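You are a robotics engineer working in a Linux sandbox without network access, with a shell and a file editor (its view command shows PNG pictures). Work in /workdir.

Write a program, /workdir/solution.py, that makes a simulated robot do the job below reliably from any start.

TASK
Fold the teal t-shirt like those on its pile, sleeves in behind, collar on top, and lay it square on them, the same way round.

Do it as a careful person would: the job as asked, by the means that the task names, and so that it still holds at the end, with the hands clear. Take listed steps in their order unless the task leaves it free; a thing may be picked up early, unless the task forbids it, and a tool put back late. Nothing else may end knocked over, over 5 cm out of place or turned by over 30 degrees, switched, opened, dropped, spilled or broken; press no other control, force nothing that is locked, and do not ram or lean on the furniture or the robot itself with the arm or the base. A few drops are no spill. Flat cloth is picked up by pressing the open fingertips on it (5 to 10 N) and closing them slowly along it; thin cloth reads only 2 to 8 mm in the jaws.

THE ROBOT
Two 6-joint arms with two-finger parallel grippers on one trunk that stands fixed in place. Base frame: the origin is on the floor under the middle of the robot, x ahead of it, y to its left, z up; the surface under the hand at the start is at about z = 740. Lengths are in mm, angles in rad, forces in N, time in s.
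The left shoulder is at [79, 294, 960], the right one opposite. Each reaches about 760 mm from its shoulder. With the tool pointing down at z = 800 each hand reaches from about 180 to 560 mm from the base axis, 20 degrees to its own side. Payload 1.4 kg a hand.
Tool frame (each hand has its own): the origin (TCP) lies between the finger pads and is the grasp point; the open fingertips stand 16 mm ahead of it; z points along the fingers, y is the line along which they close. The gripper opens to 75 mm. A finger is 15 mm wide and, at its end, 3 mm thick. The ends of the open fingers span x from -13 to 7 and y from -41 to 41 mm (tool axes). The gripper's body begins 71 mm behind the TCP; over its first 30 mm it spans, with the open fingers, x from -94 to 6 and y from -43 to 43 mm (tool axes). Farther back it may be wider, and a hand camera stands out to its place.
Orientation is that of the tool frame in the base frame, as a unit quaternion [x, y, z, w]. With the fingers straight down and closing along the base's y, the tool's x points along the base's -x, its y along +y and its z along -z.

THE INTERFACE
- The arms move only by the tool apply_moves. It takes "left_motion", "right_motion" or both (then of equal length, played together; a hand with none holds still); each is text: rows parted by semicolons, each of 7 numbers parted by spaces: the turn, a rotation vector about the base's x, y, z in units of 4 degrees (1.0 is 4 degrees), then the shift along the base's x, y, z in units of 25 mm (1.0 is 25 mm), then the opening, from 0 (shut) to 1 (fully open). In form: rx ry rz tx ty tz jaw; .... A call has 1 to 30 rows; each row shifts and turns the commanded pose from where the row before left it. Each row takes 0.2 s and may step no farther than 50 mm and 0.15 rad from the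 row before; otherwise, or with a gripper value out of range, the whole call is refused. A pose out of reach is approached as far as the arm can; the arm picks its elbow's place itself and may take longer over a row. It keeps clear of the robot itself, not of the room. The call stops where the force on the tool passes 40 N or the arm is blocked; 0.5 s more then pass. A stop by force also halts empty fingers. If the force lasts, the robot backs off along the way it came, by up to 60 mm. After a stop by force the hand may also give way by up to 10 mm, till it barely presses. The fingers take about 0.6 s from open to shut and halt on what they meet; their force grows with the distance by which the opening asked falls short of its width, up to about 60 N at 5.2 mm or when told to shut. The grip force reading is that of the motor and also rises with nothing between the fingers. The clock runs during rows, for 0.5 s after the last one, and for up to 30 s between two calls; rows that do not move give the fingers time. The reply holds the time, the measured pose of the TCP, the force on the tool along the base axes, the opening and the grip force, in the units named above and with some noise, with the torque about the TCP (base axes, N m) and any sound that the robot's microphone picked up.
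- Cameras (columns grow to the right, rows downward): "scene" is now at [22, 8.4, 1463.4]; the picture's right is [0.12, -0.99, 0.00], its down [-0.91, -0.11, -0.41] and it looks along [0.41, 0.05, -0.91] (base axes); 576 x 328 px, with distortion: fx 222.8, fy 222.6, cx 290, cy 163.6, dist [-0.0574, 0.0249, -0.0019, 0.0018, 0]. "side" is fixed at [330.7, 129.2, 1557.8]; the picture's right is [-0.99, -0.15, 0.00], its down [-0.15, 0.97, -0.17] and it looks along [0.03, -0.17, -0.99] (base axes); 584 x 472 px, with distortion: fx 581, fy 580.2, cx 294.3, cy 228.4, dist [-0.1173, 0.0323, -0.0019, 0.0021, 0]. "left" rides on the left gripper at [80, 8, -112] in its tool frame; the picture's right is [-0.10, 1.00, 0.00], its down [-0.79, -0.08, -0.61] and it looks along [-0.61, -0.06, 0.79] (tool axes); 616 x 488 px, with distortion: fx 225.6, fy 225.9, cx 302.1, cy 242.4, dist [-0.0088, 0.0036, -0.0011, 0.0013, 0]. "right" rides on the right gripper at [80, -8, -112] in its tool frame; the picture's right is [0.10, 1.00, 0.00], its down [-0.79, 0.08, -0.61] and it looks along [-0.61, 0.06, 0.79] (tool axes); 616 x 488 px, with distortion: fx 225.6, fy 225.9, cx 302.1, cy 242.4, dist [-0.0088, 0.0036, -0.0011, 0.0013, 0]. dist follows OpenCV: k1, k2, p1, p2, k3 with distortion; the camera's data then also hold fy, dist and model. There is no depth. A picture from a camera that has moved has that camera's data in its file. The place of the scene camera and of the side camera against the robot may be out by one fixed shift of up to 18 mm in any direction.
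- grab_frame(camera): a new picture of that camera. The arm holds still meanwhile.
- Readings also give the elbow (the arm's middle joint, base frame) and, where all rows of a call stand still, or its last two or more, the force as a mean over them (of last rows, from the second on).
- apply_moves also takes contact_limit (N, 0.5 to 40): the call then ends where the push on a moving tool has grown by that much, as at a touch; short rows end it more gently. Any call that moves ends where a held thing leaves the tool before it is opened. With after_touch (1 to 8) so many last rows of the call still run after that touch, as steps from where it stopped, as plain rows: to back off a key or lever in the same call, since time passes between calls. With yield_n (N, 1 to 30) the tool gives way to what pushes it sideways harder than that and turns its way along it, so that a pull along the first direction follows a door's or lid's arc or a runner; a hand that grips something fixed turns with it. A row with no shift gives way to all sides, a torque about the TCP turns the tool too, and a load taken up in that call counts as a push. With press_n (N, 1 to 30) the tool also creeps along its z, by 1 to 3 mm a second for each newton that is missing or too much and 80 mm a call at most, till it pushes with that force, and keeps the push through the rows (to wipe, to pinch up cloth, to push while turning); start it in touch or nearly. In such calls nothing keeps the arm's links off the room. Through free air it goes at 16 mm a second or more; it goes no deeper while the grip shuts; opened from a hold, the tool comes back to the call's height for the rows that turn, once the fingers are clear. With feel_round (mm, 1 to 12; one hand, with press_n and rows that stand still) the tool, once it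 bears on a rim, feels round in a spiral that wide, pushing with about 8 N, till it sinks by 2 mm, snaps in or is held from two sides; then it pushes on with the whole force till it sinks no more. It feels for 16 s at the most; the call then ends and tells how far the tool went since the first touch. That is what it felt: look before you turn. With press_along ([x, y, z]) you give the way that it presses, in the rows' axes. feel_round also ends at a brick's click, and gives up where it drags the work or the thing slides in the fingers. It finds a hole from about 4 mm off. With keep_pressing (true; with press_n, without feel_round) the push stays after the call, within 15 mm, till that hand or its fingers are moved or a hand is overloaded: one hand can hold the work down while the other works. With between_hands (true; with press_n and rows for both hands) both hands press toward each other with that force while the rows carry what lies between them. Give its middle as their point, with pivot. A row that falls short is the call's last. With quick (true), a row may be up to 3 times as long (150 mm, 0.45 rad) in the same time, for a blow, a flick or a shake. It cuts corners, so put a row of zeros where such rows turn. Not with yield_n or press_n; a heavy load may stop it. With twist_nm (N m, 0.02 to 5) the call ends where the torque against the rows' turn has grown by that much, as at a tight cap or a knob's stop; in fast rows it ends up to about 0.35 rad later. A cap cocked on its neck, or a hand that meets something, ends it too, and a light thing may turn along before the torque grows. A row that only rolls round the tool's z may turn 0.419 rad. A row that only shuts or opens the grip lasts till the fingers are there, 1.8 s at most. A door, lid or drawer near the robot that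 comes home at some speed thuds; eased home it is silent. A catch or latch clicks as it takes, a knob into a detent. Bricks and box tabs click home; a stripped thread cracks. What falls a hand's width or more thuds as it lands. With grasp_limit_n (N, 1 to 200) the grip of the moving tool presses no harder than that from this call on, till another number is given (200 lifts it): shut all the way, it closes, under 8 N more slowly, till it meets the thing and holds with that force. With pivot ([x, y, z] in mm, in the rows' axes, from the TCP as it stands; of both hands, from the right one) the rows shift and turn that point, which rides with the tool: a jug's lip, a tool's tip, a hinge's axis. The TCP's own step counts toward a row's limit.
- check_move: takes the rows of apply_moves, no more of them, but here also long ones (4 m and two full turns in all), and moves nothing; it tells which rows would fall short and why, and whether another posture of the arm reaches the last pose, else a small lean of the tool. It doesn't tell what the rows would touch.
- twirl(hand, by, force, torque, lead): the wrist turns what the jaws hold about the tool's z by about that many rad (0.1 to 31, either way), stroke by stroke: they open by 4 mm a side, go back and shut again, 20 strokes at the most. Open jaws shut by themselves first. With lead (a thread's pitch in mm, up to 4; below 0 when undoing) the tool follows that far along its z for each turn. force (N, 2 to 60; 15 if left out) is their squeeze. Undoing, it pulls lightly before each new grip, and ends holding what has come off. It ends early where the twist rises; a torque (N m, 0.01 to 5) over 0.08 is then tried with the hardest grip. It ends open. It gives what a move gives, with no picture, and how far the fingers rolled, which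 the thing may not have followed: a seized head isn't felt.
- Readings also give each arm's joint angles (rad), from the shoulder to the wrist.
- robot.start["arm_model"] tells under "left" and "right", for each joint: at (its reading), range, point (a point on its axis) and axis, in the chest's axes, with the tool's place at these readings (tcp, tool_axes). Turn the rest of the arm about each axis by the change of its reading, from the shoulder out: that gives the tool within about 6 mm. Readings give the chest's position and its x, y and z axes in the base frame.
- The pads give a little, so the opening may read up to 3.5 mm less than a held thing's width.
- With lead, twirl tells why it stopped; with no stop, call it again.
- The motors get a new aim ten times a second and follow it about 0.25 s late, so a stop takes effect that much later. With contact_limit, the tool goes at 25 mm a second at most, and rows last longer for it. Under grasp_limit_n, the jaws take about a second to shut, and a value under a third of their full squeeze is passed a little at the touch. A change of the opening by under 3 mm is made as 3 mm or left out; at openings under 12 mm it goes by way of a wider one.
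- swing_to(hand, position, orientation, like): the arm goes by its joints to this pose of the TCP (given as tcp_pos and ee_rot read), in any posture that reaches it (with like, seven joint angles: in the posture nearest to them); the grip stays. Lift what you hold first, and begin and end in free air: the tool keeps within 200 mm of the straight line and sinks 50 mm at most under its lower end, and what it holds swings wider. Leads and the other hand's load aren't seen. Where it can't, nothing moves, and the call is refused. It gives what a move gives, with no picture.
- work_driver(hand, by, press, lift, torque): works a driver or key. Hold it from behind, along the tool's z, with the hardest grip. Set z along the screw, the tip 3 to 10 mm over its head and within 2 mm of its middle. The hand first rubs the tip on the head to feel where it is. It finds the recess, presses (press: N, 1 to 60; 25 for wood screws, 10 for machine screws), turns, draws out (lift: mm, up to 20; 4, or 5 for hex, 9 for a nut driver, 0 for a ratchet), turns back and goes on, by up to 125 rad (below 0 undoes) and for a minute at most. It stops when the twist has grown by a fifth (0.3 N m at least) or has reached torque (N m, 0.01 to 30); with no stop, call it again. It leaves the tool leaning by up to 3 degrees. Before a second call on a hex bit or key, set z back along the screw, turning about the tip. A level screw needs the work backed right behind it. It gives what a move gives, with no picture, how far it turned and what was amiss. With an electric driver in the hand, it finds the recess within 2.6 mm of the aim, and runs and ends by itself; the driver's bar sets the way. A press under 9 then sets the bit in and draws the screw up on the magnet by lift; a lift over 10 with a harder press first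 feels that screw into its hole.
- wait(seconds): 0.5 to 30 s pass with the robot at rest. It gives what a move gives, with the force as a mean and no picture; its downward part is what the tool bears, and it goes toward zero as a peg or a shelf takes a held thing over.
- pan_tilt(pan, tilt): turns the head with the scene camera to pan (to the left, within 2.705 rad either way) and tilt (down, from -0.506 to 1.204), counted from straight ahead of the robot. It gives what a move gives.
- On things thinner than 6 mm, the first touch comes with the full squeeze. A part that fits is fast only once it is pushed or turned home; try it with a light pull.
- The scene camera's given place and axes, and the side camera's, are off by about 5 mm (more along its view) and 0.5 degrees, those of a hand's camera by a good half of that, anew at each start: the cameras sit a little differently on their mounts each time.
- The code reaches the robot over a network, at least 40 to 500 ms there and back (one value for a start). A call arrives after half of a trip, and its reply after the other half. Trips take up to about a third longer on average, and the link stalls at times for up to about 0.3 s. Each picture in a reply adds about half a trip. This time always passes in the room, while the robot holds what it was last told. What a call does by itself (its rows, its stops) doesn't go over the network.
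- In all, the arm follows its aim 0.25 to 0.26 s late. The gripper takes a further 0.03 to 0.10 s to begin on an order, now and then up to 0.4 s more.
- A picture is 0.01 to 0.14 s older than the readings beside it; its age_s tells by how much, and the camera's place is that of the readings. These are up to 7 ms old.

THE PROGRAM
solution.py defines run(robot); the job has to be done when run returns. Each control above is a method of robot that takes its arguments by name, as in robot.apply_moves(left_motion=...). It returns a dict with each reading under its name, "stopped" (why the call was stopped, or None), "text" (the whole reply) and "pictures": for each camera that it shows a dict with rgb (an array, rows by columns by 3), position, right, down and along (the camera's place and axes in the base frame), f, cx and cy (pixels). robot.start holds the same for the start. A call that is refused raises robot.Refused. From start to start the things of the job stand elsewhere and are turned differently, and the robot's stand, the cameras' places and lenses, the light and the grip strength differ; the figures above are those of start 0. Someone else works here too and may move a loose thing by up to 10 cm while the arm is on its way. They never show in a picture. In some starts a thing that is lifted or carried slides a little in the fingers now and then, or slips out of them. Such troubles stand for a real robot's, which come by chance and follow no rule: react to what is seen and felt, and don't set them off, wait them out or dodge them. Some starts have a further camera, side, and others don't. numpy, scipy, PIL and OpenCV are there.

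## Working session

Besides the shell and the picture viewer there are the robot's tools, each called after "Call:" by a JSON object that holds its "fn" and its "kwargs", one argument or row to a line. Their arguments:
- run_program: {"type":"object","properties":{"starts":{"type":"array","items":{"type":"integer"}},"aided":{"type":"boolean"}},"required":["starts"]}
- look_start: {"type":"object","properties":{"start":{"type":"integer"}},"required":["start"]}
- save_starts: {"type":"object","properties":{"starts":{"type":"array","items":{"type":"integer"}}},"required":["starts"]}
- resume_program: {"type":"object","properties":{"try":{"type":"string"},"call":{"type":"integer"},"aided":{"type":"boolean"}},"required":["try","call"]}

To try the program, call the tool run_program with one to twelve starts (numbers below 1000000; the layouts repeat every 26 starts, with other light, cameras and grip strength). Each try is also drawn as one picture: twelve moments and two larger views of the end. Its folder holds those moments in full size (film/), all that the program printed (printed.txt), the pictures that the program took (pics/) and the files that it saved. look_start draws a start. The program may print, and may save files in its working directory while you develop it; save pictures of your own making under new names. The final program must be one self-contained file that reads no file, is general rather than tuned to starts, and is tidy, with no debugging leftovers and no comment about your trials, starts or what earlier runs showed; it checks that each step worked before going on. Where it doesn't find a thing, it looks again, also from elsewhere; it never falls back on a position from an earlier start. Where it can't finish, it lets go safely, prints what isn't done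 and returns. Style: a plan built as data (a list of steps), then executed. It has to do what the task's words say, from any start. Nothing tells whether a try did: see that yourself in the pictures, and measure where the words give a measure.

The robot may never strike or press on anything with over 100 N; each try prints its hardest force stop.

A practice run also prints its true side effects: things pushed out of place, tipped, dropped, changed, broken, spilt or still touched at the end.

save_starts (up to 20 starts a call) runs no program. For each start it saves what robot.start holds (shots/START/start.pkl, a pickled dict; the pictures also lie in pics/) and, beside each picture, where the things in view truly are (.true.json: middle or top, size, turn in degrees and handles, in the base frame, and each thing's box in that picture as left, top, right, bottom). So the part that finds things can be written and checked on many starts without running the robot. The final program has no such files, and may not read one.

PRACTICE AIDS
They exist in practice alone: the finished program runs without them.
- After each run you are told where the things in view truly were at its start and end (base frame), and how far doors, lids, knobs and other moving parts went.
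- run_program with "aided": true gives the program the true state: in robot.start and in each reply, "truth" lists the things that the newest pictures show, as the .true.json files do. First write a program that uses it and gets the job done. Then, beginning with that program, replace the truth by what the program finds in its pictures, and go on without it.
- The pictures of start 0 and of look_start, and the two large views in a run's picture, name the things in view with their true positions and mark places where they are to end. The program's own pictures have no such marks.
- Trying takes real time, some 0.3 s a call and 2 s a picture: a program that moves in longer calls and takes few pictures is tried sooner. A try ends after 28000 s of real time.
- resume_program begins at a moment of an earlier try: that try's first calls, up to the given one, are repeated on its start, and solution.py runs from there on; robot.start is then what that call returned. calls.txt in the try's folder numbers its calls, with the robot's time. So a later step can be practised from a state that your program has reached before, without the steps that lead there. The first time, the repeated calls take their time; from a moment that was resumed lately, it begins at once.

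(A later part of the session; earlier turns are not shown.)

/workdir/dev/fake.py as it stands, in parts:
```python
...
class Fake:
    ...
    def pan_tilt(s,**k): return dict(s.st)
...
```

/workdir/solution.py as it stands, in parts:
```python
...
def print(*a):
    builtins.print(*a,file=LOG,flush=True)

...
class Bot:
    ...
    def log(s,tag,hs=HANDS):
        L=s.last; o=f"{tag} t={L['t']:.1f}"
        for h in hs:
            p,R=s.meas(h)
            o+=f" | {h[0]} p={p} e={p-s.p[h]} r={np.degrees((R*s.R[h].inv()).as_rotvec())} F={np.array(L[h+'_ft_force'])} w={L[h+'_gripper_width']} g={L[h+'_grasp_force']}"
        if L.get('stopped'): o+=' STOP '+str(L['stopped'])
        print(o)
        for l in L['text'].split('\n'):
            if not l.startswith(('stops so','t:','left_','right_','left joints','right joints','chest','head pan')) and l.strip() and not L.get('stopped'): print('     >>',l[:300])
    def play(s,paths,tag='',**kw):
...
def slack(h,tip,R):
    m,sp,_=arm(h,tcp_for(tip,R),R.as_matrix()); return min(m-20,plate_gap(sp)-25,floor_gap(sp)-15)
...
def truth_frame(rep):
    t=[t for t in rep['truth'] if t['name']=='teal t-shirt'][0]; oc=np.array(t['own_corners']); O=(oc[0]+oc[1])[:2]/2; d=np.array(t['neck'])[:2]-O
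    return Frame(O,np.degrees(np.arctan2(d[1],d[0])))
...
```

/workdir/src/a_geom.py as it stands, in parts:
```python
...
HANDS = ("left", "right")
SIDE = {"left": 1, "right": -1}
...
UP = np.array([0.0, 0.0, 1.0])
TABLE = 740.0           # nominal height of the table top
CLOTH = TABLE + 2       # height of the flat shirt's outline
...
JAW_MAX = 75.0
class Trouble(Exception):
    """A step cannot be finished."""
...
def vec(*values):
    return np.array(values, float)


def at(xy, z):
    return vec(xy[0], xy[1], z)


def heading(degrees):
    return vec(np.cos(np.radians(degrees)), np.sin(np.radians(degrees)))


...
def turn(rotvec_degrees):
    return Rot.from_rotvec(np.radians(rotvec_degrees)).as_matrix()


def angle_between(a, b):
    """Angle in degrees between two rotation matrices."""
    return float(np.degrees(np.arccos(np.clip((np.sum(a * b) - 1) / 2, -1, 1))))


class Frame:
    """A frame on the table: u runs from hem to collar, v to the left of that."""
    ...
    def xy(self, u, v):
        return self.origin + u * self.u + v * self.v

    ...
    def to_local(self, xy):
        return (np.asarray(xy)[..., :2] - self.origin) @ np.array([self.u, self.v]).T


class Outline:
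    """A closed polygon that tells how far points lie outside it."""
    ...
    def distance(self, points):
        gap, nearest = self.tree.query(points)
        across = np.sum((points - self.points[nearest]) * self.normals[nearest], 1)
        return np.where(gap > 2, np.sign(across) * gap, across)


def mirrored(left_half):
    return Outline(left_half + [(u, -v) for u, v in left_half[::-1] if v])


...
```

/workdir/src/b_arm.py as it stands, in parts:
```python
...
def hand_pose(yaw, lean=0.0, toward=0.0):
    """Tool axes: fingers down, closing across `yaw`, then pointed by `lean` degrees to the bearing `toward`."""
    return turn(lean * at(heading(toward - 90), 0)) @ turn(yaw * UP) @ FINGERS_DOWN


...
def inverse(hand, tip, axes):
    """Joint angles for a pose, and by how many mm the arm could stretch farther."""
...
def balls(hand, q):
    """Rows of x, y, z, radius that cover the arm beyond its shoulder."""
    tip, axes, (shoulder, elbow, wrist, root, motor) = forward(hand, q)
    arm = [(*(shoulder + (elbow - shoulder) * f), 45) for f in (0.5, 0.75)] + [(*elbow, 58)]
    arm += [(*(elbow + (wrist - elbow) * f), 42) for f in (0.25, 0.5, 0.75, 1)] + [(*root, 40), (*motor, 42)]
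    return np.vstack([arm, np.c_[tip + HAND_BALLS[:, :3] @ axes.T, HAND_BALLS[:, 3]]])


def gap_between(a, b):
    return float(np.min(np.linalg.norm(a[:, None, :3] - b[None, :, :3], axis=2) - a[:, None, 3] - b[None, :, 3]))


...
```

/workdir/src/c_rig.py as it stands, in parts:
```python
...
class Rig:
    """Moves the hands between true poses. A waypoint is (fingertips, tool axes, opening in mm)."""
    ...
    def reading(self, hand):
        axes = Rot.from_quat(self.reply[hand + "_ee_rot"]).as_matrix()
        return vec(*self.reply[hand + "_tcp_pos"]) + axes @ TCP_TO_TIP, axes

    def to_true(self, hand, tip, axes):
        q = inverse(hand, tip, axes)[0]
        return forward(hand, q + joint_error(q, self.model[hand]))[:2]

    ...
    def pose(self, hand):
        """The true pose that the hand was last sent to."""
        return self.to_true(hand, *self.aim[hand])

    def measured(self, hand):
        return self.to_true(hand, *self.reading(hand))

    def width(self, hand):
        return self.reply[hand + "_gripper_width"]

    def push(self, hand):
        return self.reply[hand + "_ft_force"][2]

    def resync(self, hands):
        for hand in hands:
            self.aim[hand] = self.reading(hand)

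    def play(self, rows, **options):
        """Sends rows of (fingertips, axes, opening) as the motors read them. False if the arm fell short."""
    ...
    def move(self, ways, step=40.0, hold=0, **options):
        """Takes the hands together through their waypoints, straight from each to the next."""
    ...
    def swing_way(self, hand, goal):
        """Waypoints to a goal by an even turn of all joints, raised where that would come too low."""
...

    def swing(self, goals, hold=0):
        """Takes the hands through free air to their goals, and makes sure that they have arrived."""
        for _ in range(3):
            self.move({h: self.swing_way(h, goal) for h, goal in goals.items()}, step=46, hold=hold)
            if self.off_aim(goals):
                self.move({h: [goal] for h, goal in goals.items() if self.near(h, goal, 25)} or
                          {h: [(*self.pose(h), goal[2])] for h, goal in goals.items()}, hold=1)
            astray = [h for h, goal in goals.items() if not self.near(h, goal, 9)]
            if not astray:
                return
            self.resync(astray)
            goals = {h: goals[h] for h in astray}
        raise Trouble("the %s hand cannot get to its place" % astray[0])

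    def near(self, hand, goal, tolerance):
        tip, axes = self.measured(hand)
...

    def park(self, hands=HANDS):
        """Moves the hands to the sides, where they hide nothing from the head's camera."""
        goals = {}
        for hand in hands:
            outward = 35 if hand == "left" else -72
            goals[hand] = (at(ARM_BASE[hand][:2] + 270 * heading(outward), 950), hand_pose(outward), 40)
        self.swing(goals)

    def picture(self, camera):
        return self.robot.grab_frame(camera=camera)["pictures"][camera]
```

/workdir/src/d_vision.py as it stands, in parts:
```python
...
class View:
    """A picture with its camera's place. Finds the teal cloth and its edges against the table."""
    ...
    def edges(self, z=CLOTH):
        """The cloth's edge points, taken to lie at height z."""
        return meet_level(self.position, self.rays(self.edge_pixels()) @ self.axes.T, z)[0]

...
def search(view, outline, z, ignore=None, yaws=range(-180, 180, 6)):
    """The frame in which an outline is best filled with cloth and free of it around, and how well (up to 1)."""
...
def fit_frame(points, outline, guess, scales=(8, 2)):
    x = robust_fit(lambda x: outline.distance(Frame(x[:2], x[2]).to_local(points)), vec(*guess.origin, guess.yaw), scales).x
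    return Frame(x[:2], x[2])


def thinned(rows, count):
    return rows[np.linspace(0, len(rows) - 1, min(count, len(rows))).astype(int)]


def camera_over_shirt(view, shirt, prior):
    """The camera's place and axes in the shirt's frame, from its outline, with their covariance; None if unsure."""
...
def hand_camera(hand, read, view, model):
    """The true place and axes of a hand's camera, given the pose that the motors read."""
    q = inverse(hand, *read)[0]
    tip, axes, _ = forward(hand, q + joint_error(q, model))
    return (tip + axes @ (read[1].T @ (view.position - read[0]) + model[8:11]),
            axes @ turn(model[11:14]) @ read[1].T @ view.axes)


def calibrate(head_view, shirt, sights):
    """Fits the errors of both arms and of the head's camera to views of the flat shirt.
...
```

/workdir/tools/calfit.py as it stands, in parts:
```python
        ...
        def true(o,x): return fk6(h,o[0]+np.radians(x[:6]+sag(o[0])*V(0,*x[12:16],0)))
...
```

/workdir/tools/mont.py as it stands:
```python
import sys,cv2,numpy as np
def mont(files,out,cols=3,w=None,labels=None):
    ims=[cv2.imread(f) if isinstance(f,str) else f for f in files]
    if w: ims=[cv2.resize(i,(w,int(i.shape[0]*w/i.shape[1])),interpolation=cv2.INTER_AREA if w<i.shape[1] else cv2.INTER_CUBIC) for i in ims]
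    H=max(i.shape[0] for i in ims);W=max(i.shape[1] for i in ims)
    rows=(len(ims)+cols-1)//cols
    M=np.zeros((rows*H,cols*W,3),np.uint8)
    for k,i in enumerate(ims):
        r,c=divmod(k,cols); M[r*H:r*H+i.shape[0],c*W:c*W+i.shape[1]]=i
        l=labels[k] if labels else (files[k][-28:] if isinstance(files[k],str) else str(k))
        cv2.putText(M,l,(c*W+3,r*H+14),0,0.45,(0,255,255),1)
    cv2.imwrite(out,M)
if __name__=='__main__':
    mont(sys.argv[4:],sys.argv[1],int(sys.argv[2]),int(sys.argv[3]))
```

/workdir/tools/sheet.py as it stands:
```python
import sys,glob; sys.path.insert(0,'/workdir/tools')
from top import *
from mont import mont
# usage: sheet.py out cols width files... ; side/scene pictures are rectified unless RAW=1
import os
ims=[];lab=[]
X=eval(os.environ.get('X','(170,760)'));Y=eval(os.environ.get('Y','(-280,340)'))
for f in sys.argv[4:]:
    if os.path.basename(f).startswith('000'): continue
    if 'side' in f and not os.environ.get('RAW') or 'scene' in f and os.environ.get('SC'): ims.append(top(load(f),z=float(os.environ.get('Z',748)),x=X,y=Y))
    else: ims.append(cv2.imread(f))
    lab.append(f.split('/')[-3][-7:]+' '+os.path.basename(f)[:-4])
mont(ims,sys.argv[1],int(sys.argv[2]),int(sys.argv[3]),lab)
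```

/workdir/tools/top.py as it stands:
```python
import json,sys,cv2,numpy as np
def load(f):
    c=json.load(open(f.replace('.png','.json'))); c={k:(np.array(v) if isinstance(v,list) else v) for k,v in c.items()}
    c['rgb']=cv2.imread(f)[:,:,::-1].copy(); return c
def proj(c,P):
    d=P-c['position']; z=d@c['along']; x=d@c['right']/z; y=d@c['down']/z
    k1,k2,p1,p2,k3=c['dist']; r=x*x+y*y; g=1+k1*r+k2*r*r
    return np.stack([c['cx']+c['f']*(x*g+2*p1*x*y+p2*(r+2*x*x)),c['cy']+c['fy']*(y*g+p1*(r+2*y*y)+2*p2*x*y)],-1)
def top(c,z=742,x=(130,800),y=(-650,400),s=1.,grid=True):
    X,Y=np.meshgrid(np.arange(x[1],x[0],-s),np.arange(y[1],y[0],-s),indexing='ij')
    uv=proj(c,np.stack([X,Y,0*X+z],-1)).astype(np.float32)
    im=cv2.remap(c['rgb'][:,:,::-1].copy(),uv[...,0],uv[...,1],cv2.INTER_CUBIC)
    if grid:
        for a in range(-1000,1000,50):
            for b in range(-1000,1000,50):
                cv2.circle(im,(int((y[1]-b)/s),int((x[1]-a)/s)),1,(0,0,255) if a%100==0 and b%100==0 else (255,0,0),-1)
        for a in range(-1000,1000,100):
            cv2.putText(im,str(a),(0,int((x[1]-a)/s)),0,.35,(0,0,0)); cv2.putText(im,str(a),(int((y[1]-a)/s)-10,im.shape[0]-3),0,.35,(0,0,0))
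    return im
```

View /workdir/view/a.png

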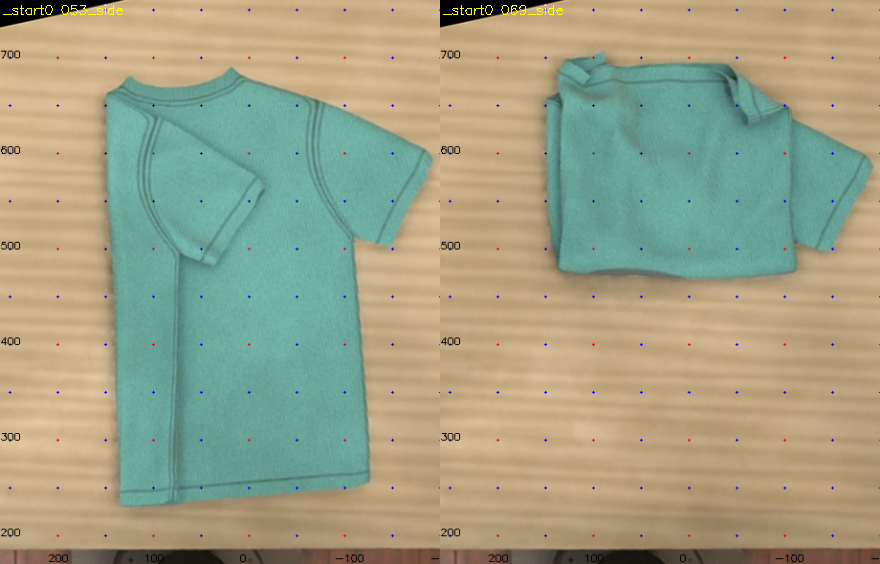

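```bash
cd /workdir; python3 - <<'E'
import re
s=open('src/c_rig.py').read()
a=s.index('    def swing(self'); b=s.index('    def park(')
s=s[:a]+'''    def swing(self, goals, hold=0):
        """Takes the hands through free air to their goals, and makes sure that they have arrived."""
        for _ in range(3):
            self.move({h: self.swing_way(h, goal) for h, goal in goals.items()}, step=46, hold=hold)
            goals = {h: goal for h, goal in goals.items() if not self.is_at(h, goal)}
            if not goals:
                return
            self.resync(goals)
        raise Trouble("the %s hand cannot get to its place" % next(iter(goals)))

    def is_at(self, hand, goal):
        tip, axes = self.measured(hand)
        return np.linalg.norm(tip - goal[0]) < 12 and angle_between(axes, goal[1]) < 4

'''+s[b:]
open('src/c_rig.py','w').write(s)
E
cat > src/e_job.py <<'E'


# ---------------------------------------------------------------- pinching and folding

class Grip:
    """A pinch: one finger stays on `spot` while the other closes on it from the bearing `outward`."""

    def __init__(self, spot, outward, axes, opening, z=TABLE):
        self.spot, self.outward, self.axes, self.opening, self.z = spot, heading(outward), axes, opening, z

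    def waypoint(self, height):
        corner = max(13 * self.axes[2, 0], -7 * self.axes[2, 0])       # a leaning finger touches with its corner
        return at(self.spot + self.outward * self.opening / 2, self.z + corner + height), self.axes, self.opening


def first_that_fits(hand, tips, choices):
    """The first of some tool axes with which the hand gets to all the places, or else the least cramped."""
    best = (-np.inf, None)
    for axes in choices:
        room = min(slack(hand, tip, axes) for tip in tips)
        if room >= 0:
            return axes
        if room > best[0]:
            best = (room, axes)
    return best[1]


def level_axes(hand, tips, yaw, lean=0):
    """Tool axes that keep both fingertips level, leaning about the line between them as near to `lean` as can be."""
    return first_that_fits(hand, tips, (hand_pose(yaw, t, yaw) for t in sorted(range(-40, 52, 2), key=lambda t: abs(t - lean))))


LEANS = np.array([hand_pose(0, t, d) @ FINGERS_DOWN.T for t in range(0, 60, 5) for d in range(0, 360, 15) if t or not d])


def free_axes(hand, tips, yaw, wish):
    """Tool axes of a given yaw, leaning any way, as near to the wish as can be."""
    choices = LEANS @ hand_pose(yaw)
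    return first_that_fits(hand, tips, choices[np.argsort(-np.sum(choices * wish, (1, 2)))])


def pinch(rig, grips, force=7):
    """Presses the open fingertips on the cloth and closes them along it. True if every hand holds cloth."""
    press = dict(press_n=force, press_along=[0, 0, -1])
    rig.move({h: [g.waypoint(32)] for h, g in grips.items()})
    rig.move({h: [g.waypoint(9)] for h, g in grips.items()}, step=12)
    for _ in range(4):
        rig.play({h: [(*rig.aim[h], g.opening)] * 4 for h, g in grips.items()}, **press)
        if all(rig.push(h) > 3 for h in grips):
            break
    rows = {}
    for hand, grip in grips.items():
        tip, axes = rig.aim[hand]
        rows[hand] = [(tip - at(grip.outward, 0) * (grip.opening - max(opening, 4)) / 2, axes, opening)
                      for opening in (*np.linspace(grip.opening, 14, 5)[1:], 0, 0, 0, 0)]
    rig.play(rows, **press)
    for hand in grips:
        rig.aim[hand][0][2] = rig.reading(hand)[0][2] - 1.5      # pressing has moved the aim
    return all(rig.holds(h) for h in grips)


def arc(start, end, count, height):
    """Waypoints with shut jaws along half an ellipse, `height` times as high as half its span."""
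    (a, axes), (b, last_axes) = start, end
    spin = Rot.from_matrix(last_axes @ axes.T).as_rotvec(degrees=True)
    way = []
    for f in np.arange(1, count + 1) / count:
        tip = a + (b - a) * (1 - np.cos(np.pi * f)) / 2
        tip[2] = a[2] + (b[2] - a[2]) * min(1, f * 2.6) + height * np.linalg.norm((b - a)[:2]) / 2 * np.sin(np.pi * f)
        way.append((tip, turn(f * spin) @ axes, 0))
    return way


# ---------------------------------------------------------------- the job

HEAD_POSE = dict(pan=-0.22, tilt=1.05)
# Poses from which the left hand looks at the flat shirt, mirrored for the right: x, y, z, yaw, lean, toward.
SURVEY = [(330, 170, 900, -15, 0, 0), (400, 190, 850, -70, 25, -90), (540, 260, 880, -85, 15, 20),
          (650, 170, 880, -80, 42, -15), (560, 160, 840, 0, 22, -10), (440, 170, 880, 45, 20, 180)]
FOLD_LINE = 92
HALVES = {"flat": SHIRT_HALF,
          "sleeve in": [(0, 60), (30, 155), (425, 88)] + SHIRT_HALF[-4:],
          "folded": [(0, 95), (425, 92)] + SHIRT_HALF[-4:]}


class Job:
    """The robot, what is known of the shirt and the pile, and the steps that fold the one onto the other."""

    def __init__(self, robot):
        self.rig = Rig(robot)
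        self.head_error = np.zeros(6)
        self.shirt = self.pile = None
        self.state = {"left": "flat", "right": "flat"}

    # ------------------------------------------------------------ looking

    def head_view(self):
        view = View(self.rig.picture("scene"))
        view.position, view.axes = view.position + self.head_error[:3], turn(self.head_error[3:]) @ view.axes
        return view

    def hand_view(self, hand):
        view = View(self.rig.picture(hand))
        view.position, view.axes = hand_camera(hand, self.rig.reading(hand), view, self.rig.model[hand])
        return view

    def outline(self):
        return joined(HALVES[self.state["left"]], HALVES[self.state["right"]])

    def survey(self):
        rig = self.rig
        rig.park()
        rig.reply = rig.robot.pan_tilt(**HEAD_POSE)
        head = View(rig.picture("scene"))
        shirt = fit_frame(head.edges(), SHIRT, search(head, SHIRT, CLOTH)[0])
        sights = []
        for x, y, z, yaw, lean, toward in SURVEY:
            rig.swing({h: (vec(x, s * y, z), hand_pose(s * yaw, lean, s * toward), JAW_MAX) for h, s in SIDE.items()}, hold=1)
            for hand in HANDS:
                view = View(rig.picture(hand))
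                seen = camera_over_shirt(view, shirt, (20, 4))
                if seen:
                    sights.append((hand, rig.reading(hand), view, seen))
        rig.model, self.head_error, self.shirt = calibrate(head, shirt, sights)
        rig.park()

    def track(self, view, keep):
        """Follows the shirt by the parts of its outline that `keep` picks by their u and v."""
        points = view.edges()
        local = self.shirt.to_local(points)
        points = points[keep(*local.T) & (np.abs(self.outline().distance(local)) < 45)]
        self.shirt = fit_frame(thinned(points, 300), self.outline(), self.shirt, (20, 5, 2))

    # ------------------------------------------------------------ the side folds

    def fold_over(self, hand, grip, target, sweep):
        rig, inward = self.rig, self.shirt.yaw - SIDE[hand] * 90
        if not pinch(rig, {hand: grip}):
            return False
        axes = free_axes(hand, [target], self.shirt.yaw, hand_pose(self.shirt.yaw, 30, inward + 180))
        rig.move({hand: arc(rig.pose(hand), (target, axes), 14, 0.8)})
        held = rig.holds(hand)
        rig.move({hand: [(target, axes, 30)]})
        beyond = target + at(sweep * heading(inward), 4)
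        axes = free_axes(hand, [beyond, beyond + 30 * UP], self.shirt.yaw, axes)
        rig.move({hand: [(beyond, axes, 30), (beyond + 30 * UP, axes, 30)]}, step=15)
        rig.move({hand: [(beyond + 80 * UP, free_axes(hand, [beyond + 80 * UP], self.shirt.yaw, axes), 30)]})
        return held

    def side_grip(self, hand, spot):
        axes = level_axes(hand, [at(spot, TABLE), at(spot, TABLE + 90)], self.shirt.yaw)
        return Grip(spot, self.shirt.yaw + SIDE[hand] * 90, axes, 36)

    def fold_sleeve(self, hand):
        side = SIDE[hand]
        self.track(self.head_view(), lambda u, v: side * v > -50)
        self.rig.swing({hand: self.side_grip(hand, self.shirt.xy(332, side * 238)).waypoint(90)}, hold=1)
        self.track(self.hand_view(hand), lambda u, v: (side * v > 0) & (u > 100))
        grip = self.side_grip(hand, self.shirt.xy(332, side * 238))
        self.fold_over(hand, grip, at(self.shirt.xy(332, side * (2 * FOLD_LINE - 238 + 6)), TABLE + 17), 45)
        self.state[hand] = "sleeve in"
        self.rig.park([hand])

    def hem_corner(self, view, hand):
        u, v = self.shirt.to_local(view.edges()).T
        near = (u > -40) & (u < 150) & (SIDE[hand] * v > 80) & (SIDE[hand] * v < 230)
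        reach = np.where(near, SIDE[hand] * v - u, -np.inf)
        best = reach > reach.max() - 2
        return u[best].mean(), SIDE[hand] * v[best].mean()

    def fold_hem_corner(self, hand):
        side = SIDE[hand]
        view = self.head_view()
        self.track(view, lambda u, v: (side * v < 60))
        u, v = self.hem_corner(view, hand)
        self.rig.swing({hand: self.side_grip(hand, self.shirt.xy(u + 10, side * (v - 20))).waypoint(90)}, hold=1)
        u, v = self.hem_corner(self.hand_view(hand), hand)
        grip = self.side_grip(hand, self.shirt.xy(u + 10, side * (v - 20)))
        self.fold_over(hand, grip, at(self.shirt.xy(16, side * (2 * FOLD_LINE - 146)), TABLE + 15), 30)
        self.state[hand] = "folded"
        self.rig.park([hand])

    # ------------------------------------------------------------ the half fold

    def fold_in_half(self):
        rig = self.rig
        self.track(self.head_view(), lambda u, v: u > -50)
        shirt, grips, ways = self.shirt, {}, {}
        for hand, side in SIDE.items():
            spot = shirt.xy(24, side * 70)
            axes = level_axes(hand, [at(spot, TABLE), at(spot, TABLE + 60)], shirt.yaw - side * 90, 25)
            grips[hand] = Grip(spot, shirt.yaw + 180, axes, 40, TABLE + 3)
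        rig.swing({h: g.waypoint(70) for h, g in grips.items()}, hold=1)
        self.hand_view("left"), self.hand_view("right")
        pinch(rig, grips)
        for hand, side in SIDE.items():
            target = at(shirt.xy(412, side * 70), TABLE + 35)
            axes = first_that_fits(hand, [target], (turn(-t * at(shirt.v, 0)) @ grips[hand].axes for t in range(0, 60, 2)))
            ways[hand] = arc(rig.pose(hand), (target, axes), 20, 0.7)
        rig.move(ways)
        rig.move({h: [(*rig.pose(h), 30)] for h in HANDS})
        rig.move({h: [(ways[h][-1][0] + at(s * 40 * shirt.v, 30), ways[h][-1][1], 30),
                      (ways[h][-1][0] + at(s * 80 * shirt.v - 40 * shirt.u, 80), ways[h][-1][1], 30)]
                  for h, s in SIDE.items()}, step=20)
        rig.park()


PLAN = [("look the table over", Job.survey, ()),
        ("fold the left sleeve in", Job.fold_sleeve, ("left",)),
        ("fold the left side in", Job.fold_hem_corner, ("left",)),
        ("fold the right sleeve in", Job.fold_sleeve, ("right",)),
        ("fold the right side in", Job.fold_hem_corner, ("right",)),
        ("fold the hem up to the collar", Job.fold_in_half, ())]


def run(robot):
    job = Job(robot)
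    for name, step, arguments in PLAN:
        step(job, *arguments)
E
python3 - <<'E'
s=open('/workdir/src/a_geom.py').read()
a=s.index('def mirrored')
s=s[:a]+'''def joined(left_half, right_half):
    return Outline(left_half + [(u, -v) for u, v in right_half[::-1] if v])


# The flat shirt, from the middle of its hem: hem corner, armpit, cuff, shoulder, collar.
SHIRT_HALF = [(0, 166.5), (262, 167.5), (249, 204), (340, 261), (375, 206), (410, 142),
              (428, 98), (438, 74), (452, 54), (441, 35), (436, 0)]
SHIRT = joined(SHIRT_HALF, SHIRT_HALF)
'''
open('/workdir/src/a_geom.py','w').write(s)
s=open('/workdir/src/c_rig.py').read()
s=s.replace('''    def width(self, hand):
        return self.reply[hand + "_gripper_width"]
''','''    def holds(self, hand):
        """Whether the shut jaws have cloth between them."""
        return 0.6 < self.reply[hand + "_gripper_width"] < 20
''')
open('/workdir/src/c_rig.py','w').write(s)
E
cat > dev/hook.py <<'E'


# ================= DEV ONLY
import time as _time, builtins as _b
np.set_printoptions(precision=1, suppress=True, linewidth=250)
_LOG = open('log.txt', 'w')
def log(*a): _b.print(*a, file=_LOG, flush=True)
class Spy:
    def __init__(s, robot, n0=0): s.r = robot; s.start = robot.start; s.Refused = robot.Refused; s.n = n0; s.truth = robot.start.get('truth'); s.job = None
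    def __getattr__(s, name):
        f = getattr(s.r, name)
        def call(**k):
            import sys
            fr = sys._getframe(1); who = []
            while fr and len(who) < 5:
                if fr.f_code.co_name not in ('play', 'move', 'picture', '<dictcomp>', '<listcomp>'): who.append(fr.f_code.co_name)
                fr = fr.f_back
            L = f(**k); s.n += 1; s.truth = L.get('truth', s.truth)
            o = f"[{s.n}] {'<'.join(who[:2])} {k.get('camera', '')}"
            if 't' in L:
                o += f" t={L['t']:.0f}"
                for h in HANDS:
                    if h + '_motion' in k:
                        rig = s.job.rig; R = Rot.from_quat(L[h + '_ee_rot']).as_matrix(); p = np.array(L[h + '_tcp_pos']) + R @ TCP_TO_TIP
                        o += f" |{h[0]}{k[h + '_motion'].count(';') + 1} {rig.to_true(h, p, R)[0].round()} e{(p - rig.aim[h][0]).round()} F{np.round(L[h + '_ft_force'])} w{L[h + '_gripper_width']} g{L[h + '_grasp_force']:.0f}".replace('. ', ' ').replace('.]', ']')
                if L.get('stopped'): o += ' STOP ' + str(L['stopped'])
                for l in L['text'].split('\n'):
                    if not l.startswith(('stops so', 't:', 'left_', 'right_', 'left joints', 'right joints', 'chest', 'head pan')) and l.strip() and not L.get('stopped'): o += '\n     >> ' + l[:200]
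            log(o)
            return L
        return call
def say(job):
    sp = job.rig.robot
    if job.shirt: log('   shirt', job.shirt.origin, round(job.shirt.yaw, 1))
    for t in sp.truth or []:
        if t['name'] == 'teal t-shirt': log('   truth', {k: t[k] for k in ('own_corners', 'neck', 'top_z') if k in t})
def dump(job):
    log('STATE', repr(dict(model={h: job.rig.model[h].round(3).tolist() for h in HANDS}, head=job.head_error.round(3).tolist(),
        shirt=[*job.shirt.origin.round(1).tolist(), round(job.shirt.yaw, 2)], pile=job.pile and [*job.pile.origin.round(1).tolist(), round(job.pile.yaw, 2)], state=job.state, n=job.rig.robot.n,
        aim={h: (job.rig.aim[h][0].round(3).tolist(), Rot.from_matrix(job.rig.aim[h][1]).as_quat().round(6).tolist()) for h in HANDS})))
def restore(job, S):
    job.rig.model = {h: np.array(S['model'][h]) for h in HANDS}; job.head_error = np.array(S['head']); job.shirt = Frame(S['shirt'][:2], S['shirt'][2]); job.state = S['state']
    job.pile = S['pile'] and Frame(S['pile'][:2], S['pile'][2])
    job.rig.aim = {h: (np.array(S['aim'][h][0]), Rot.from_quat(S['aim'][h][1]).as_matrix()) for h in HANDS}; job.rig.robot.n = S['n']
def side(job):
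    try: job.rig.picture('side')
    except Exception as e: log('no side', e)
def dev_run(robot, plan, S=None):
    t0 = _time.time(); sp = Spy(robot); job = sp.job = Job(sp)
    if S: restore(job, S)
    say(job)
    for name, step, arguments in plan:
        log('==', name); c = _time.process_time()
        try: step(job, *arguments)
        except Trouble as e: log('TROUBLE', e); _b.print('TROUBLE', name, e); break
        dump(job); side(job); say(job); log('   cpu %.1f' % (_time.process_time() - c))
    log('wall', _time.time() - t0)
    return job
def run(robot): dev_run(robot, PLAN)
E
cat > build.sh <<'E'
#!/bin/bash
# build.sh [extra dev files...]
cd /workdir; cat src/[a-z]_*.py "$@" > solution.py; python3 -c "import ast;ast.parse(open('solution.py').read())"
E
chmod +x build.sh; ./build.sh dev/hook.py
cat > /tmp/t.py <<'E'
exec(open('/workdir/solution.py').read())
for x,y,z,yaw,lean,toward in SURVEY:
    P={h:(vec(x,s*y,z),hand_pose(s*yaw,lean,s*toward)) for h,s in SIDE.items()}
    q={h:inverse(h,*P[h])[0] for h in HANDS}
    print(round(slack('left',*P['left'])),round(gap_between(*[balls(h,q[h]) for h in HANDS])),np.degrees(q['left']))
import json
print({json.load(open(f'/workdir/shots/{n}/pics/000_scene.true.json'))['things'][0]['centre'][2] for n in range(26)})
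E
cd /tmp; python3 t.py
```

```text
61 192 [-24.4  16.9  99.7  63.4   0.   -9.4]
113 309 [-11.2  22.8 103.6  48.5 -24.5  57.7]
54 296 [-12.7  38.8  74.1  54.4   8.   73.2]
57 212 [-16.4  43.8  75.5  18.7   1.   63.9]
38 217 [-15.1  47.4  66.7  44.1   1.9 -14.7]
-79 176 [-11.9  63.6  32.6 103.4  -4.  -56.2]
{742.0}
```

```bash
cd /workdir; sed -i 's/(440, 170, 880, 45, 20, 180)/(350, 150, 880, 40, 8, 180)/' src/e_job.py; ./build.sh dev/hook.py; cd /tmp; python3 t.py | sed -n 6p
```

```text
44 147 [-19.3  26.   93.3  68.2  -2.6 -59.1]
```

Call:
{"fn": "run_program", "kwargs": {
  "starts": [0,1,8,9],
  "aided": true
}}

```text
start 0: the program ran to its end; ended at 154 s after 90 calls; force stops 0; side effects: none; picture: runs/009_start0/film.png
truly, at the start (base frame, mm): teal t-shirt middle [473.0, 32.0, 742.0], its own corners (two of the hem, then the upper outer ends) [[245.0, -138.0, 742.0], [239.0, 195.0, 742.0], [583.0, 287.0, 743.0], [592.0, -218.0, 743.0]], the middle of its top edge [676.0, 36.0, 742.0], 100% lying open
truly, at the end (base frame, mm): teal t-shirt middle [556.0, 47.0, 754.0], its own corners (two of the hem, then the upper outer ends) [[678.0, 42.0, 752.0], [652.0, 89.0, 747.0], [557.0, -22.0, 750.0], [570.0, 93.0, 758.0]], the middle of its top edge [664.0, 53.0, 742.0], 26% lying open

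start 1: the program ran to its end; ended at 146 s after 90 calls; force stops 0; side effects: none; picture: runs/009_start1/film.png
truly, at the start (base frame, mm): teal t-shirt middle [485.0, -4.0, 742.0], its own corners (two of the hem, then the upper outer ends) [[277.0, -199.0, 742.0], [234.0, 131.0, 742.0], [567.0, 261.0, 743.0], [631.0, -240.0, 743.0]], the middle of its top edge [686.0, 22.0, 742.0], 100% lying open; folded teal t-shirt middle [403.0, -489.0, 771.0], turned -59.0 degrees; folded teal t-shirt middle [408.0, -484.0, 750.0], turned -62.0 degrees
truly, at the end (base frame, mm): teal t-shirt middle [575.0, 11.0, 752.0], its own corners (two of the hem, then the upper outer ends) [[700.0, 11.0, 742.0], [681.0, 84.0, 753.0], [580.0, -59.0, 747.0], [570.0, 67.0, 753.0]], the middle of its top edge [674.0, 24.0, 742.0], 26% lying open; folded teal t-shirt middle [403.0, -489.0, 771.0], turned -59.0 degrees; folded teal t-shirt middle [408.0, -484.0, 750.0], turned -62.0 degrees

start 8: the program ran to its end; ended at 139 s after 90 calls; force stops 0; side effects: none; picture: runs/009_start8/film.png
truly, at the start (base frame, mm): teal t-shirt middle [499.0, 13.0, 742.0], its own corners (two of the hem, then the upper outer ends) [[260.0, -142.0, 742.0], [276.0, 190.0, 742.0], [626.0, 259.0, 743.0], [601.0, -245.0, 743.0]], the middle of its top edge [702.0, 3.0, 742.0], 100% lying open; folded teal t-shirt middle [456.0, -390.0, 771.0], turned -67.0 degrees; folded teal t-shirt middle [464.0, -382.0, 750.0], turned -70.0 degrees
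truly, at the end (base frame, mm): teal t-shirt middle [597.0, 38.0, 753.0], its own corners (two of the hem, then the upper outer ends) [[728.0, 17.0, 753.0], [716.0, 70.0, 746.0], [603.0, -10.0, 751.0], [602.0, 90.0, 754.0]], the middle of its top edge [701.0, 43.0, 742.0], 27% lying open; folded teal t-shirt middle [456.0, -390.0, 771.0], turned -67.0 degrees; folded teal t-shirt middle [464.0, -382.0, 750.0], turned -70.0 degrees

start 9: the program ran to its end; ended at 152 s after 90 calls; force stops 0; side effects: none; picture: runs/009_start9/film.png
truly, at the start (base frame, mm): teal t-shirt middle [490.0, 33.0, 742.0], its own corners (two of the hem, then the upper outer ends) [[254.0, -126.0, 742.0], [264.0, 207.0, 742.0], [613.0, 282.0, 743.0], [597.0, -223.0, 743.0]], the middle of its top edge [693.0, 27.0, 742.0], 100% lying open; folded teal t-shirt middle [423.0, -406.0, 771.0], turned -117.0 degrees; folded teal t-shirt middle [432.0, -403.0, 750.0], turned -119.0 degrees
truly, at the end (base frame, mm): teal t-shirt middle [581.0, 30.0, 754.0], its own corners (two of the hem, then the upper outer ends) [[697.0, 16.0, 758.0], [693.0, 64.0, 761.0], [598.0, -9.0, 753.0], [595.0, 82.0, 750.0]], the middle of its top edge [685.0, 26.0, 742.0], 26% lying open; folded teal t-shirt middle [423.0, -406.0, 771.0], turned -117.0 degrees; folded teal t-shirt middle [432.0, -403.0, 750.0], turned -119.0 degrees
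```

```bash
cd /workdir; X="(190,760)" Y="(-280,260)" python3 tools/sheet.py view/a.png 5 290 $(for s in 0 1 8 9; do ls runs/009_start$s/pics/*side.png | tail -5; done); grep -v STATE runs/009_start0/log.txt | sed -n 25,62p | cut -c1-170
```

```text
[23] side<dev_run side
   shirt [241.7  32.6] 0.4
   truth {'own_corners': [[245.0, -138.0, 742.0], [239.0, 195.0, 742.0], [583.0, 287.0, 743.0], [592.0, -218.0, 743.0]], 'neck': [676.0, 36.0, 742.0], 'top_z': 748.0}
   cpu 2.6
== fold the left sleeve in
[24] head_view<fold_sleeve scene
[25] swing<fold_sleeve  t=35 |l10 [572 289 832] e[ 1 -2  1] F[-2  1  0] w36.1 g0
[26] hand_view<fold_sleeve left
[27] pinch<fold_over  t=37 |l2 [574 297 774] e[2 0 1] F[ 3  0 -0] w36.1 g0
[28] pinch<fold_over  t=38 |l2 [573 297 752] e[ 1 -0  2] F[ 1 -0  0] w36.1 g0
[29] pinch<fold_over  t=39 |l4 [573 297 740] e[  1  -0 -10] F[-0  1  1] w36.1 g0
[30] pinch<fold_over  t=41 |l4 [573 296 738] e[  1  -1 -12] F[-1  1  9] w36.1 g0
[31] pinch<fold_over  t=43 |l8 [573 283 739] e[  1   2 -12] F[0 1 8] w2.2 g19
[32] fold_over<fold_sleeve  t=47 |l14 [572  -8 756] e[ 0 -1 -1] F[-2  1  1] w2.2 g19
[33] fold_over<fold_sleeve  t=48 |l1 [572  -7 754] e[ 0 -0 -2] F[-1  2  0] w30.2 g0
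[34] fold_over<fold_sleeve  t=50 |l7 [573 -51 787] e[ 1  1 -4] F[-2  2  0] w30.2 g0
[35] fold_over<fold_sleeve  t=51 |l2 [572 -52 834] e[-0  0 -7] F[ 1 -0  0] w30.2 g0
[36] swing<park  t=55 |l17 [282 453 946] e[ 0 -2 -4] F[1 0 0] w40.3 g0
[37] side<dev_run side
   shirt [239.8  41.4] -0.1
   truth {'own_corners': [[248.0, -137.0, 742.0], [236.0, 115.0, 748.0], [569.0, -28.0, 754.0], [595.0, -212.0, 742.0]], 'neck': [675.0, 43.0, 742.0], 'top_z': 763.0}
   cpu 0.3
== fold the left side in
[38] head_view<fold_hem_corner scene
[39] swing<fold_hem_corner  t=59 |l10 [257 144 829] e[ 1  0 -4] F[-2  1  0] w36.1 g0
[40] hand_view<fold_hem_corner left
[41] pinch<fold_over  t=60 |l2 [254 145 772] e[ 1 -0 -4] F[0 1 1] w36.1 g0
[42] pinch<fold_over  t=62 |l2 [254 145 749] e[ 1 -0 -4] F[0 0 2] w36.1 g0
[43] pinch<fold_over  t=63 |l4 [253 144 743] e[ 0 -1 -9] F[1 1 8] w36.1 g0
[44] pinch<fold_over  t=66 |l8 [249 132 743] e[-5  3 -9] F[2 2 8] w3.1 g60
[45] fold_over<fold_hem_corner  t=69 |l14 [257  71 753] e[ 0 -1 -2] F[-0  1  2] w3.1 g60
[46] fold_over<fold_hem_corner  t=70 |l1 [257  71 752] e[ 0 -1 -3] F[ 0  1 -0] w30.0 g0
[47] fold_over<fold_hem_corner  t=72 |l5 [259  42 784] e[ 1 -0 -5] F[ 0 -1 -1] w30.0 g0
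[48] fold_over<fold_hem_corner  t=73 |l2 [260  41 835] e[ 2 -1 -4] F[ 0 -1  0] w30.0 g0
[49] swing<park  t=76 |l12 [285 453 945] e[ 3 -2 -5] F[ 1 -0  0] w40.0 g0
[50] side<dev_run side
   shirt [241.9  33.9] 1.3
   truth {'own_corners': [[242.0, -133.0, 742.0], [257.0, 47.0, 746.0], [559.0, -26.0, 754.0], [591.0, -210.0, 742.0]], 'neck': [671.0, 45.0, 742.0], 'top_z': 773.0}
```

View /workdir/view/a.png

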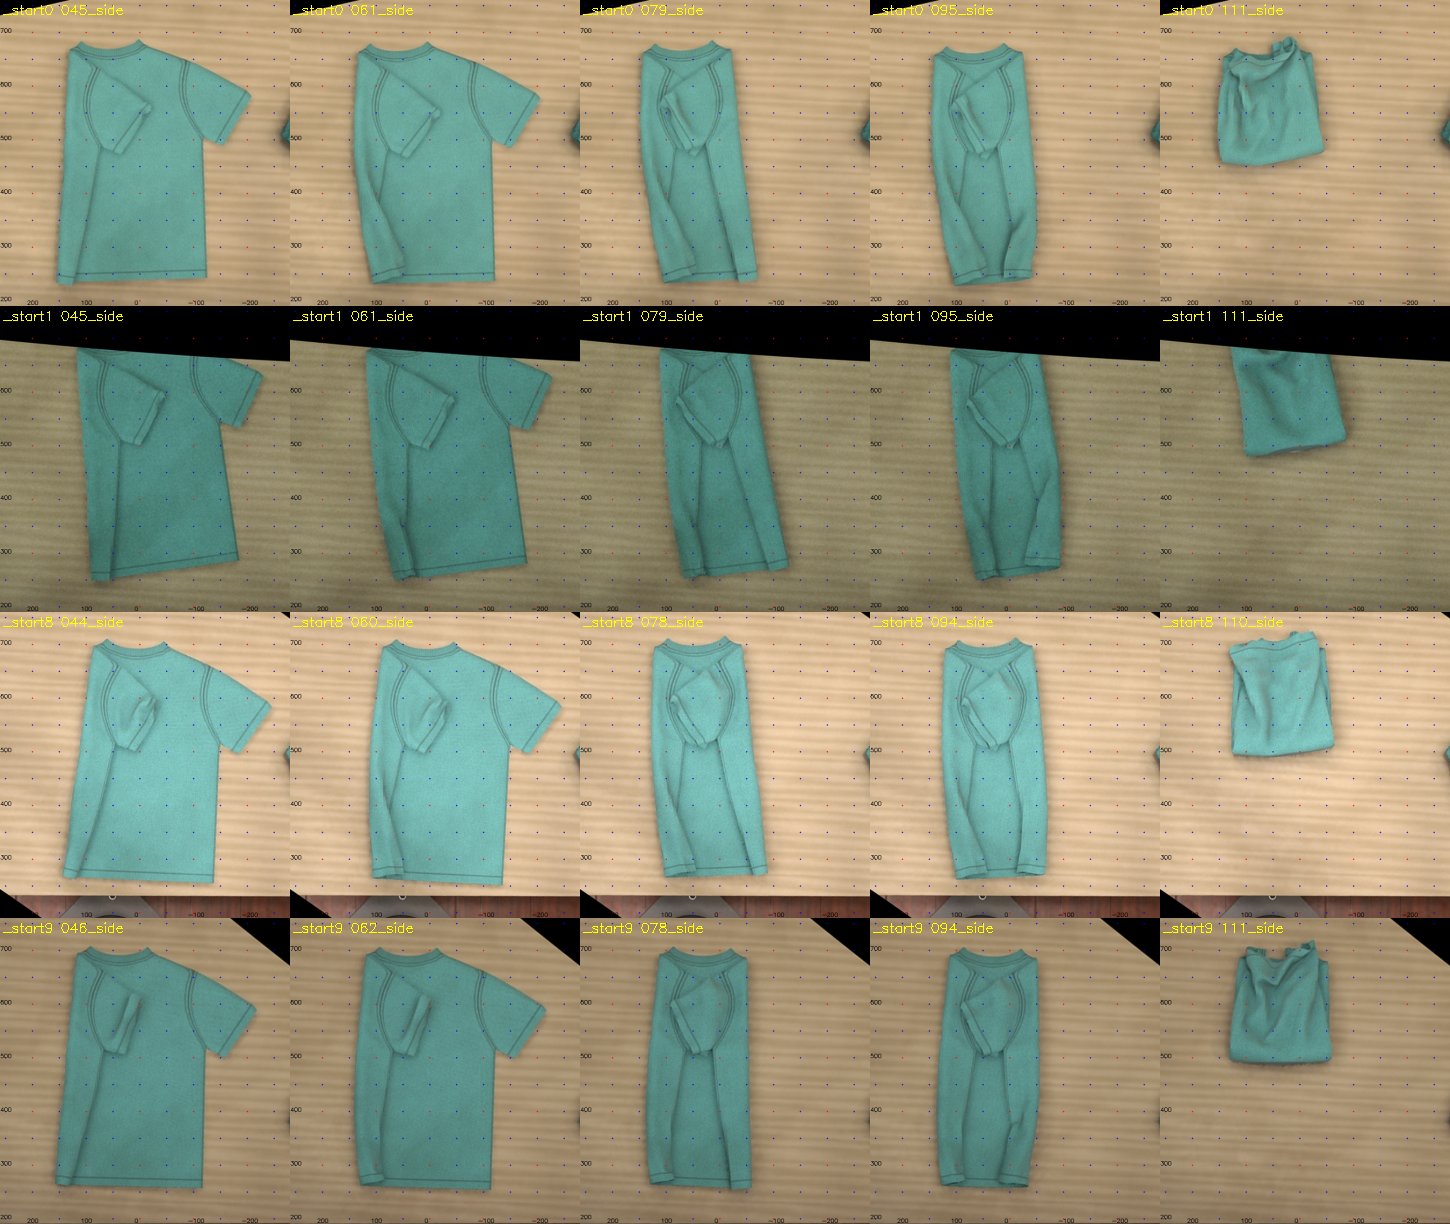

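```bash
cd /workdir; cat > dev/mkres.py <<'E'
import sys
# mkres.py run index -> prints the STATE line as python
L=[l for l in open(f'/workdir/runs/{sys.argv[1]}/log.txt') if l.startswith('STATE')]
s=L[int(sys.argv[2])][6:].strip(); print('S0 =',s); print('resume at call',eval(s)['n'],file=sys.stderr)
E
python3 dev/mkres.py 009_start8 -1 > dev/S0.py
cat > dev/x1.py <<'E'
PACKET = joined([(0,94),(225,94)],[(0,94),(225,94)])
def pick(job):
    rig=job.rig; view=job.head_view()
    P,sc=search(view,PACKET,TABLE+12,ignore=lambda p:p[...,1]<-220,yaws=job.shirt.yaw+np.arange(-12,13,4))
    pts=view.edges(TABLE+8); loc=P.to_local(pts); P=fit_frame(pts[(np.abs(PACKET.distance(loc))<30)&(loc[:,0]<150)],PACKET,P,(10,4)); log('packet',P.origin,P.yaw,sc)
    job.shirt=P
    spot=P.xy(32,0)
    g=Grip(spot,P.yaw+180,level_axes('right',[at(spot,TABLE),at(spot,TABLE+80)],P.yaw+90),48,TABLE+6)
    rig.swing({'right':g.waypoint(80)},hold=1); job.hand_view('right')
    pinch(rig,{'right':g})
    tip,axes=rig.pose('right')
    way=[(at(P.xy(u,0),z),free_axes('right',[at(P.xy(u,0),z)],P.yaw+90,axes),0) for u,z in ((45,790),(110,900),(150,1010))]
    rig.move({'right':way},step=25); job.head_view(); job.hand_view('right')
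def lay(job):
    rig=job.rig; Q=job.pile
    def wp(u,z,lean):
        tip=at(Q.xy(u,0),z); return tip,free_axes('right',[tip],Q.yaw-90,hand_pose(Q.yaw-90,lean,Q.yaw)),0
    rig.swing({'right':wp(265,1020,35)},hold=3); job.head_view(); job.hand_view('right')
    rig.move({'right':[wp(265,950,35),wp(150,880,40)]},step=15); job.head_view()
    rig.move({'right':[wp(60,820,45),wp(18,PILE_TOP+16,45)]},step=12); job.head_view()
    tip,axes=rig.pose('right')
    rig.move({'right':[(tip,axes,24)]})
    rig.move({'right':[(tip-at(Q.u*45,-10),axes,24),(tip-at(Q.u*60,-90),axes,24)]},step=15)
    rig.swing({'right':wp(40,920,0)[:2]+(75,)}); job.hand_view('right')
    rig.swing({'right':(vec(300,-60,950),hand_pose(40),75)}); job.head_view()
def run(robot):
    S0['pile']=[*Frame((456,-390),23).xy(-114.5,0),23]
    dev_run(robot,[('pick',pick,()),('lay',lay,())],S0)
E
./build.sh dev/hook.py dev/S0.py dev/x1.py
```

```text
resume at call 89
```

Call:
{"fn": "resume_program", "kwargs": {
  "try": "009_start8",
  "call": 89,
  "aided": true
}}

```text
start 8: the program ran to its end; ended at 178 s after 26 calls; force stops 0; side effects: none; picture: runs/010_start8/film.png
truly, at the start (base frame, mm): teal t-shirt middle [499.0, 13.0, 742.0], its own corners (two of the hem, then the upper outer ends) [[260.0, -142.0, 742.0], [276.0, 190.0, 742.0], [626.0, 259.0, 743.0], [601.0, -245.0, 743.0]], the middle of its top edge [702.0, 3.0, 742.0], 100% lying open; folded teal t-shirt middle [456.0, -390.0, 771.0], turned -67.0 degrees; folded teal t-shirt middle [464.0, -382.0, 750.0], turned -70.0 degrees
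truly, at the end (base frame, mm): teal t-shirt middle [452.0, -375.0, 801.0], its own corners (two of the hem, then the upper outer ends) [[491.0, -318.0, 783.0], [598.0, -378.0, 771.0], [412.0, -328.0, 795.0], [478.0, -404.0, 805.0]], the middle of its top edge [533.0, -299.0, 792.0], 26% lying open; folded teal t-shirt middle [456.0, -390.0, 771.0], turned -67.0 degrees; folded teal t-shirt middle [464.0, -382.0, 750.0], turned -70.0 degrees
```

```bash
cd /workdir; d=runs/010_start8; grep -v STATE $d/log.txt | cut -c1-150 | grep '|'; ls $d/pics/*.png | xargs -n1 basename | tr '\n' ' '; python3 - <<'E'
import sys,glob,cv2; sys.path.insert(0,'tools')
from mont import mont
fs=sorted(f for f in glob.glob('runs/010_start8/pics/*.png') if '/000' not in f)
ims=[]
for f in fs:
    i=cv2.imread(f)
    if 'scene' in f: i=i[20:240,170:450]
    ims.append(i)
mont(ims,'view/a.png',4,360,[f[-14:] for f in fs])
E
```

```text
[91] swing<pick  t=144 |r25 [509  26 828] e[ 0 -1 -2] F[0 0 1] w48.1 g0
[93] pinch<pick  t=146 |r2 [510  27 783] e[ 1  0 -0] F[-2 -2 -0] w48.1 g0
[94] pinch<pick  t=147 |r2 [509  27 760] e[0 0 0] F[ 1 -0  1] w48.1 g0
[95] pinch<pick  t=148 |r4 [510  28 750] e[ 1  1 -9] F[-2 -1  3] w48.1 g0
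[96] pinch<pick  t=149 |r4 [511  32 749] e[  2   5 -10] F[-2 -2  6] w48.1 g0
[97] pinch<pick  t=152 |r8 [529  36 748] e[ -2   7 -11] F[-3 -2  6] w4.4 g50
[98] pick<dev_run  t=155 |r14 [648  36 999] e[ -2  -1 -11] F[-4 -2 -0] w3.9 g50
[102] swing<lay  t=161 |r25 [ 593 -332 1009] e[ -1  -1 -11] F[ 1  1 -1] w3.4 g50
[105] lay<dev_run  t=165 |r15 [ 486 -376  870] e[ -2  -0 -10] F[ 1 -0  0] w3.4 g50
[107] lay<dev_run  t=169 |r15 [ 371 -426  794] e[ 4  2 -4] F[0 1 2] w3.4 g50
[109] lay<dev_run  t=170 |r1 [ 370 -426  792] e[ 2  1 -6] F[-0  1  0] w23.4 g0
[110] lay<dev_run  t=172 |r10 [ 310 -451  878] e[ -2   0 -10] F[ 0 -0 -1] w23.4 g0
[111] swing<lay  t=174 |r7 [ 387 -419  912] e[ 0 -0 -8] F[-2  1 -0] w74.9 g0
[113] swing<lay  t=178 |r15 [300 -59 942] e[-0  1 -8] F[-2 -2 -1] w74.9 g0
112_scene.png 114_right.png 123_scene.png 124_right.png 125_side.png 127_scene.png 128_right.png 130_scene.png 132_scene.png 136_right.png 139_scene.png 140_side.png 
```

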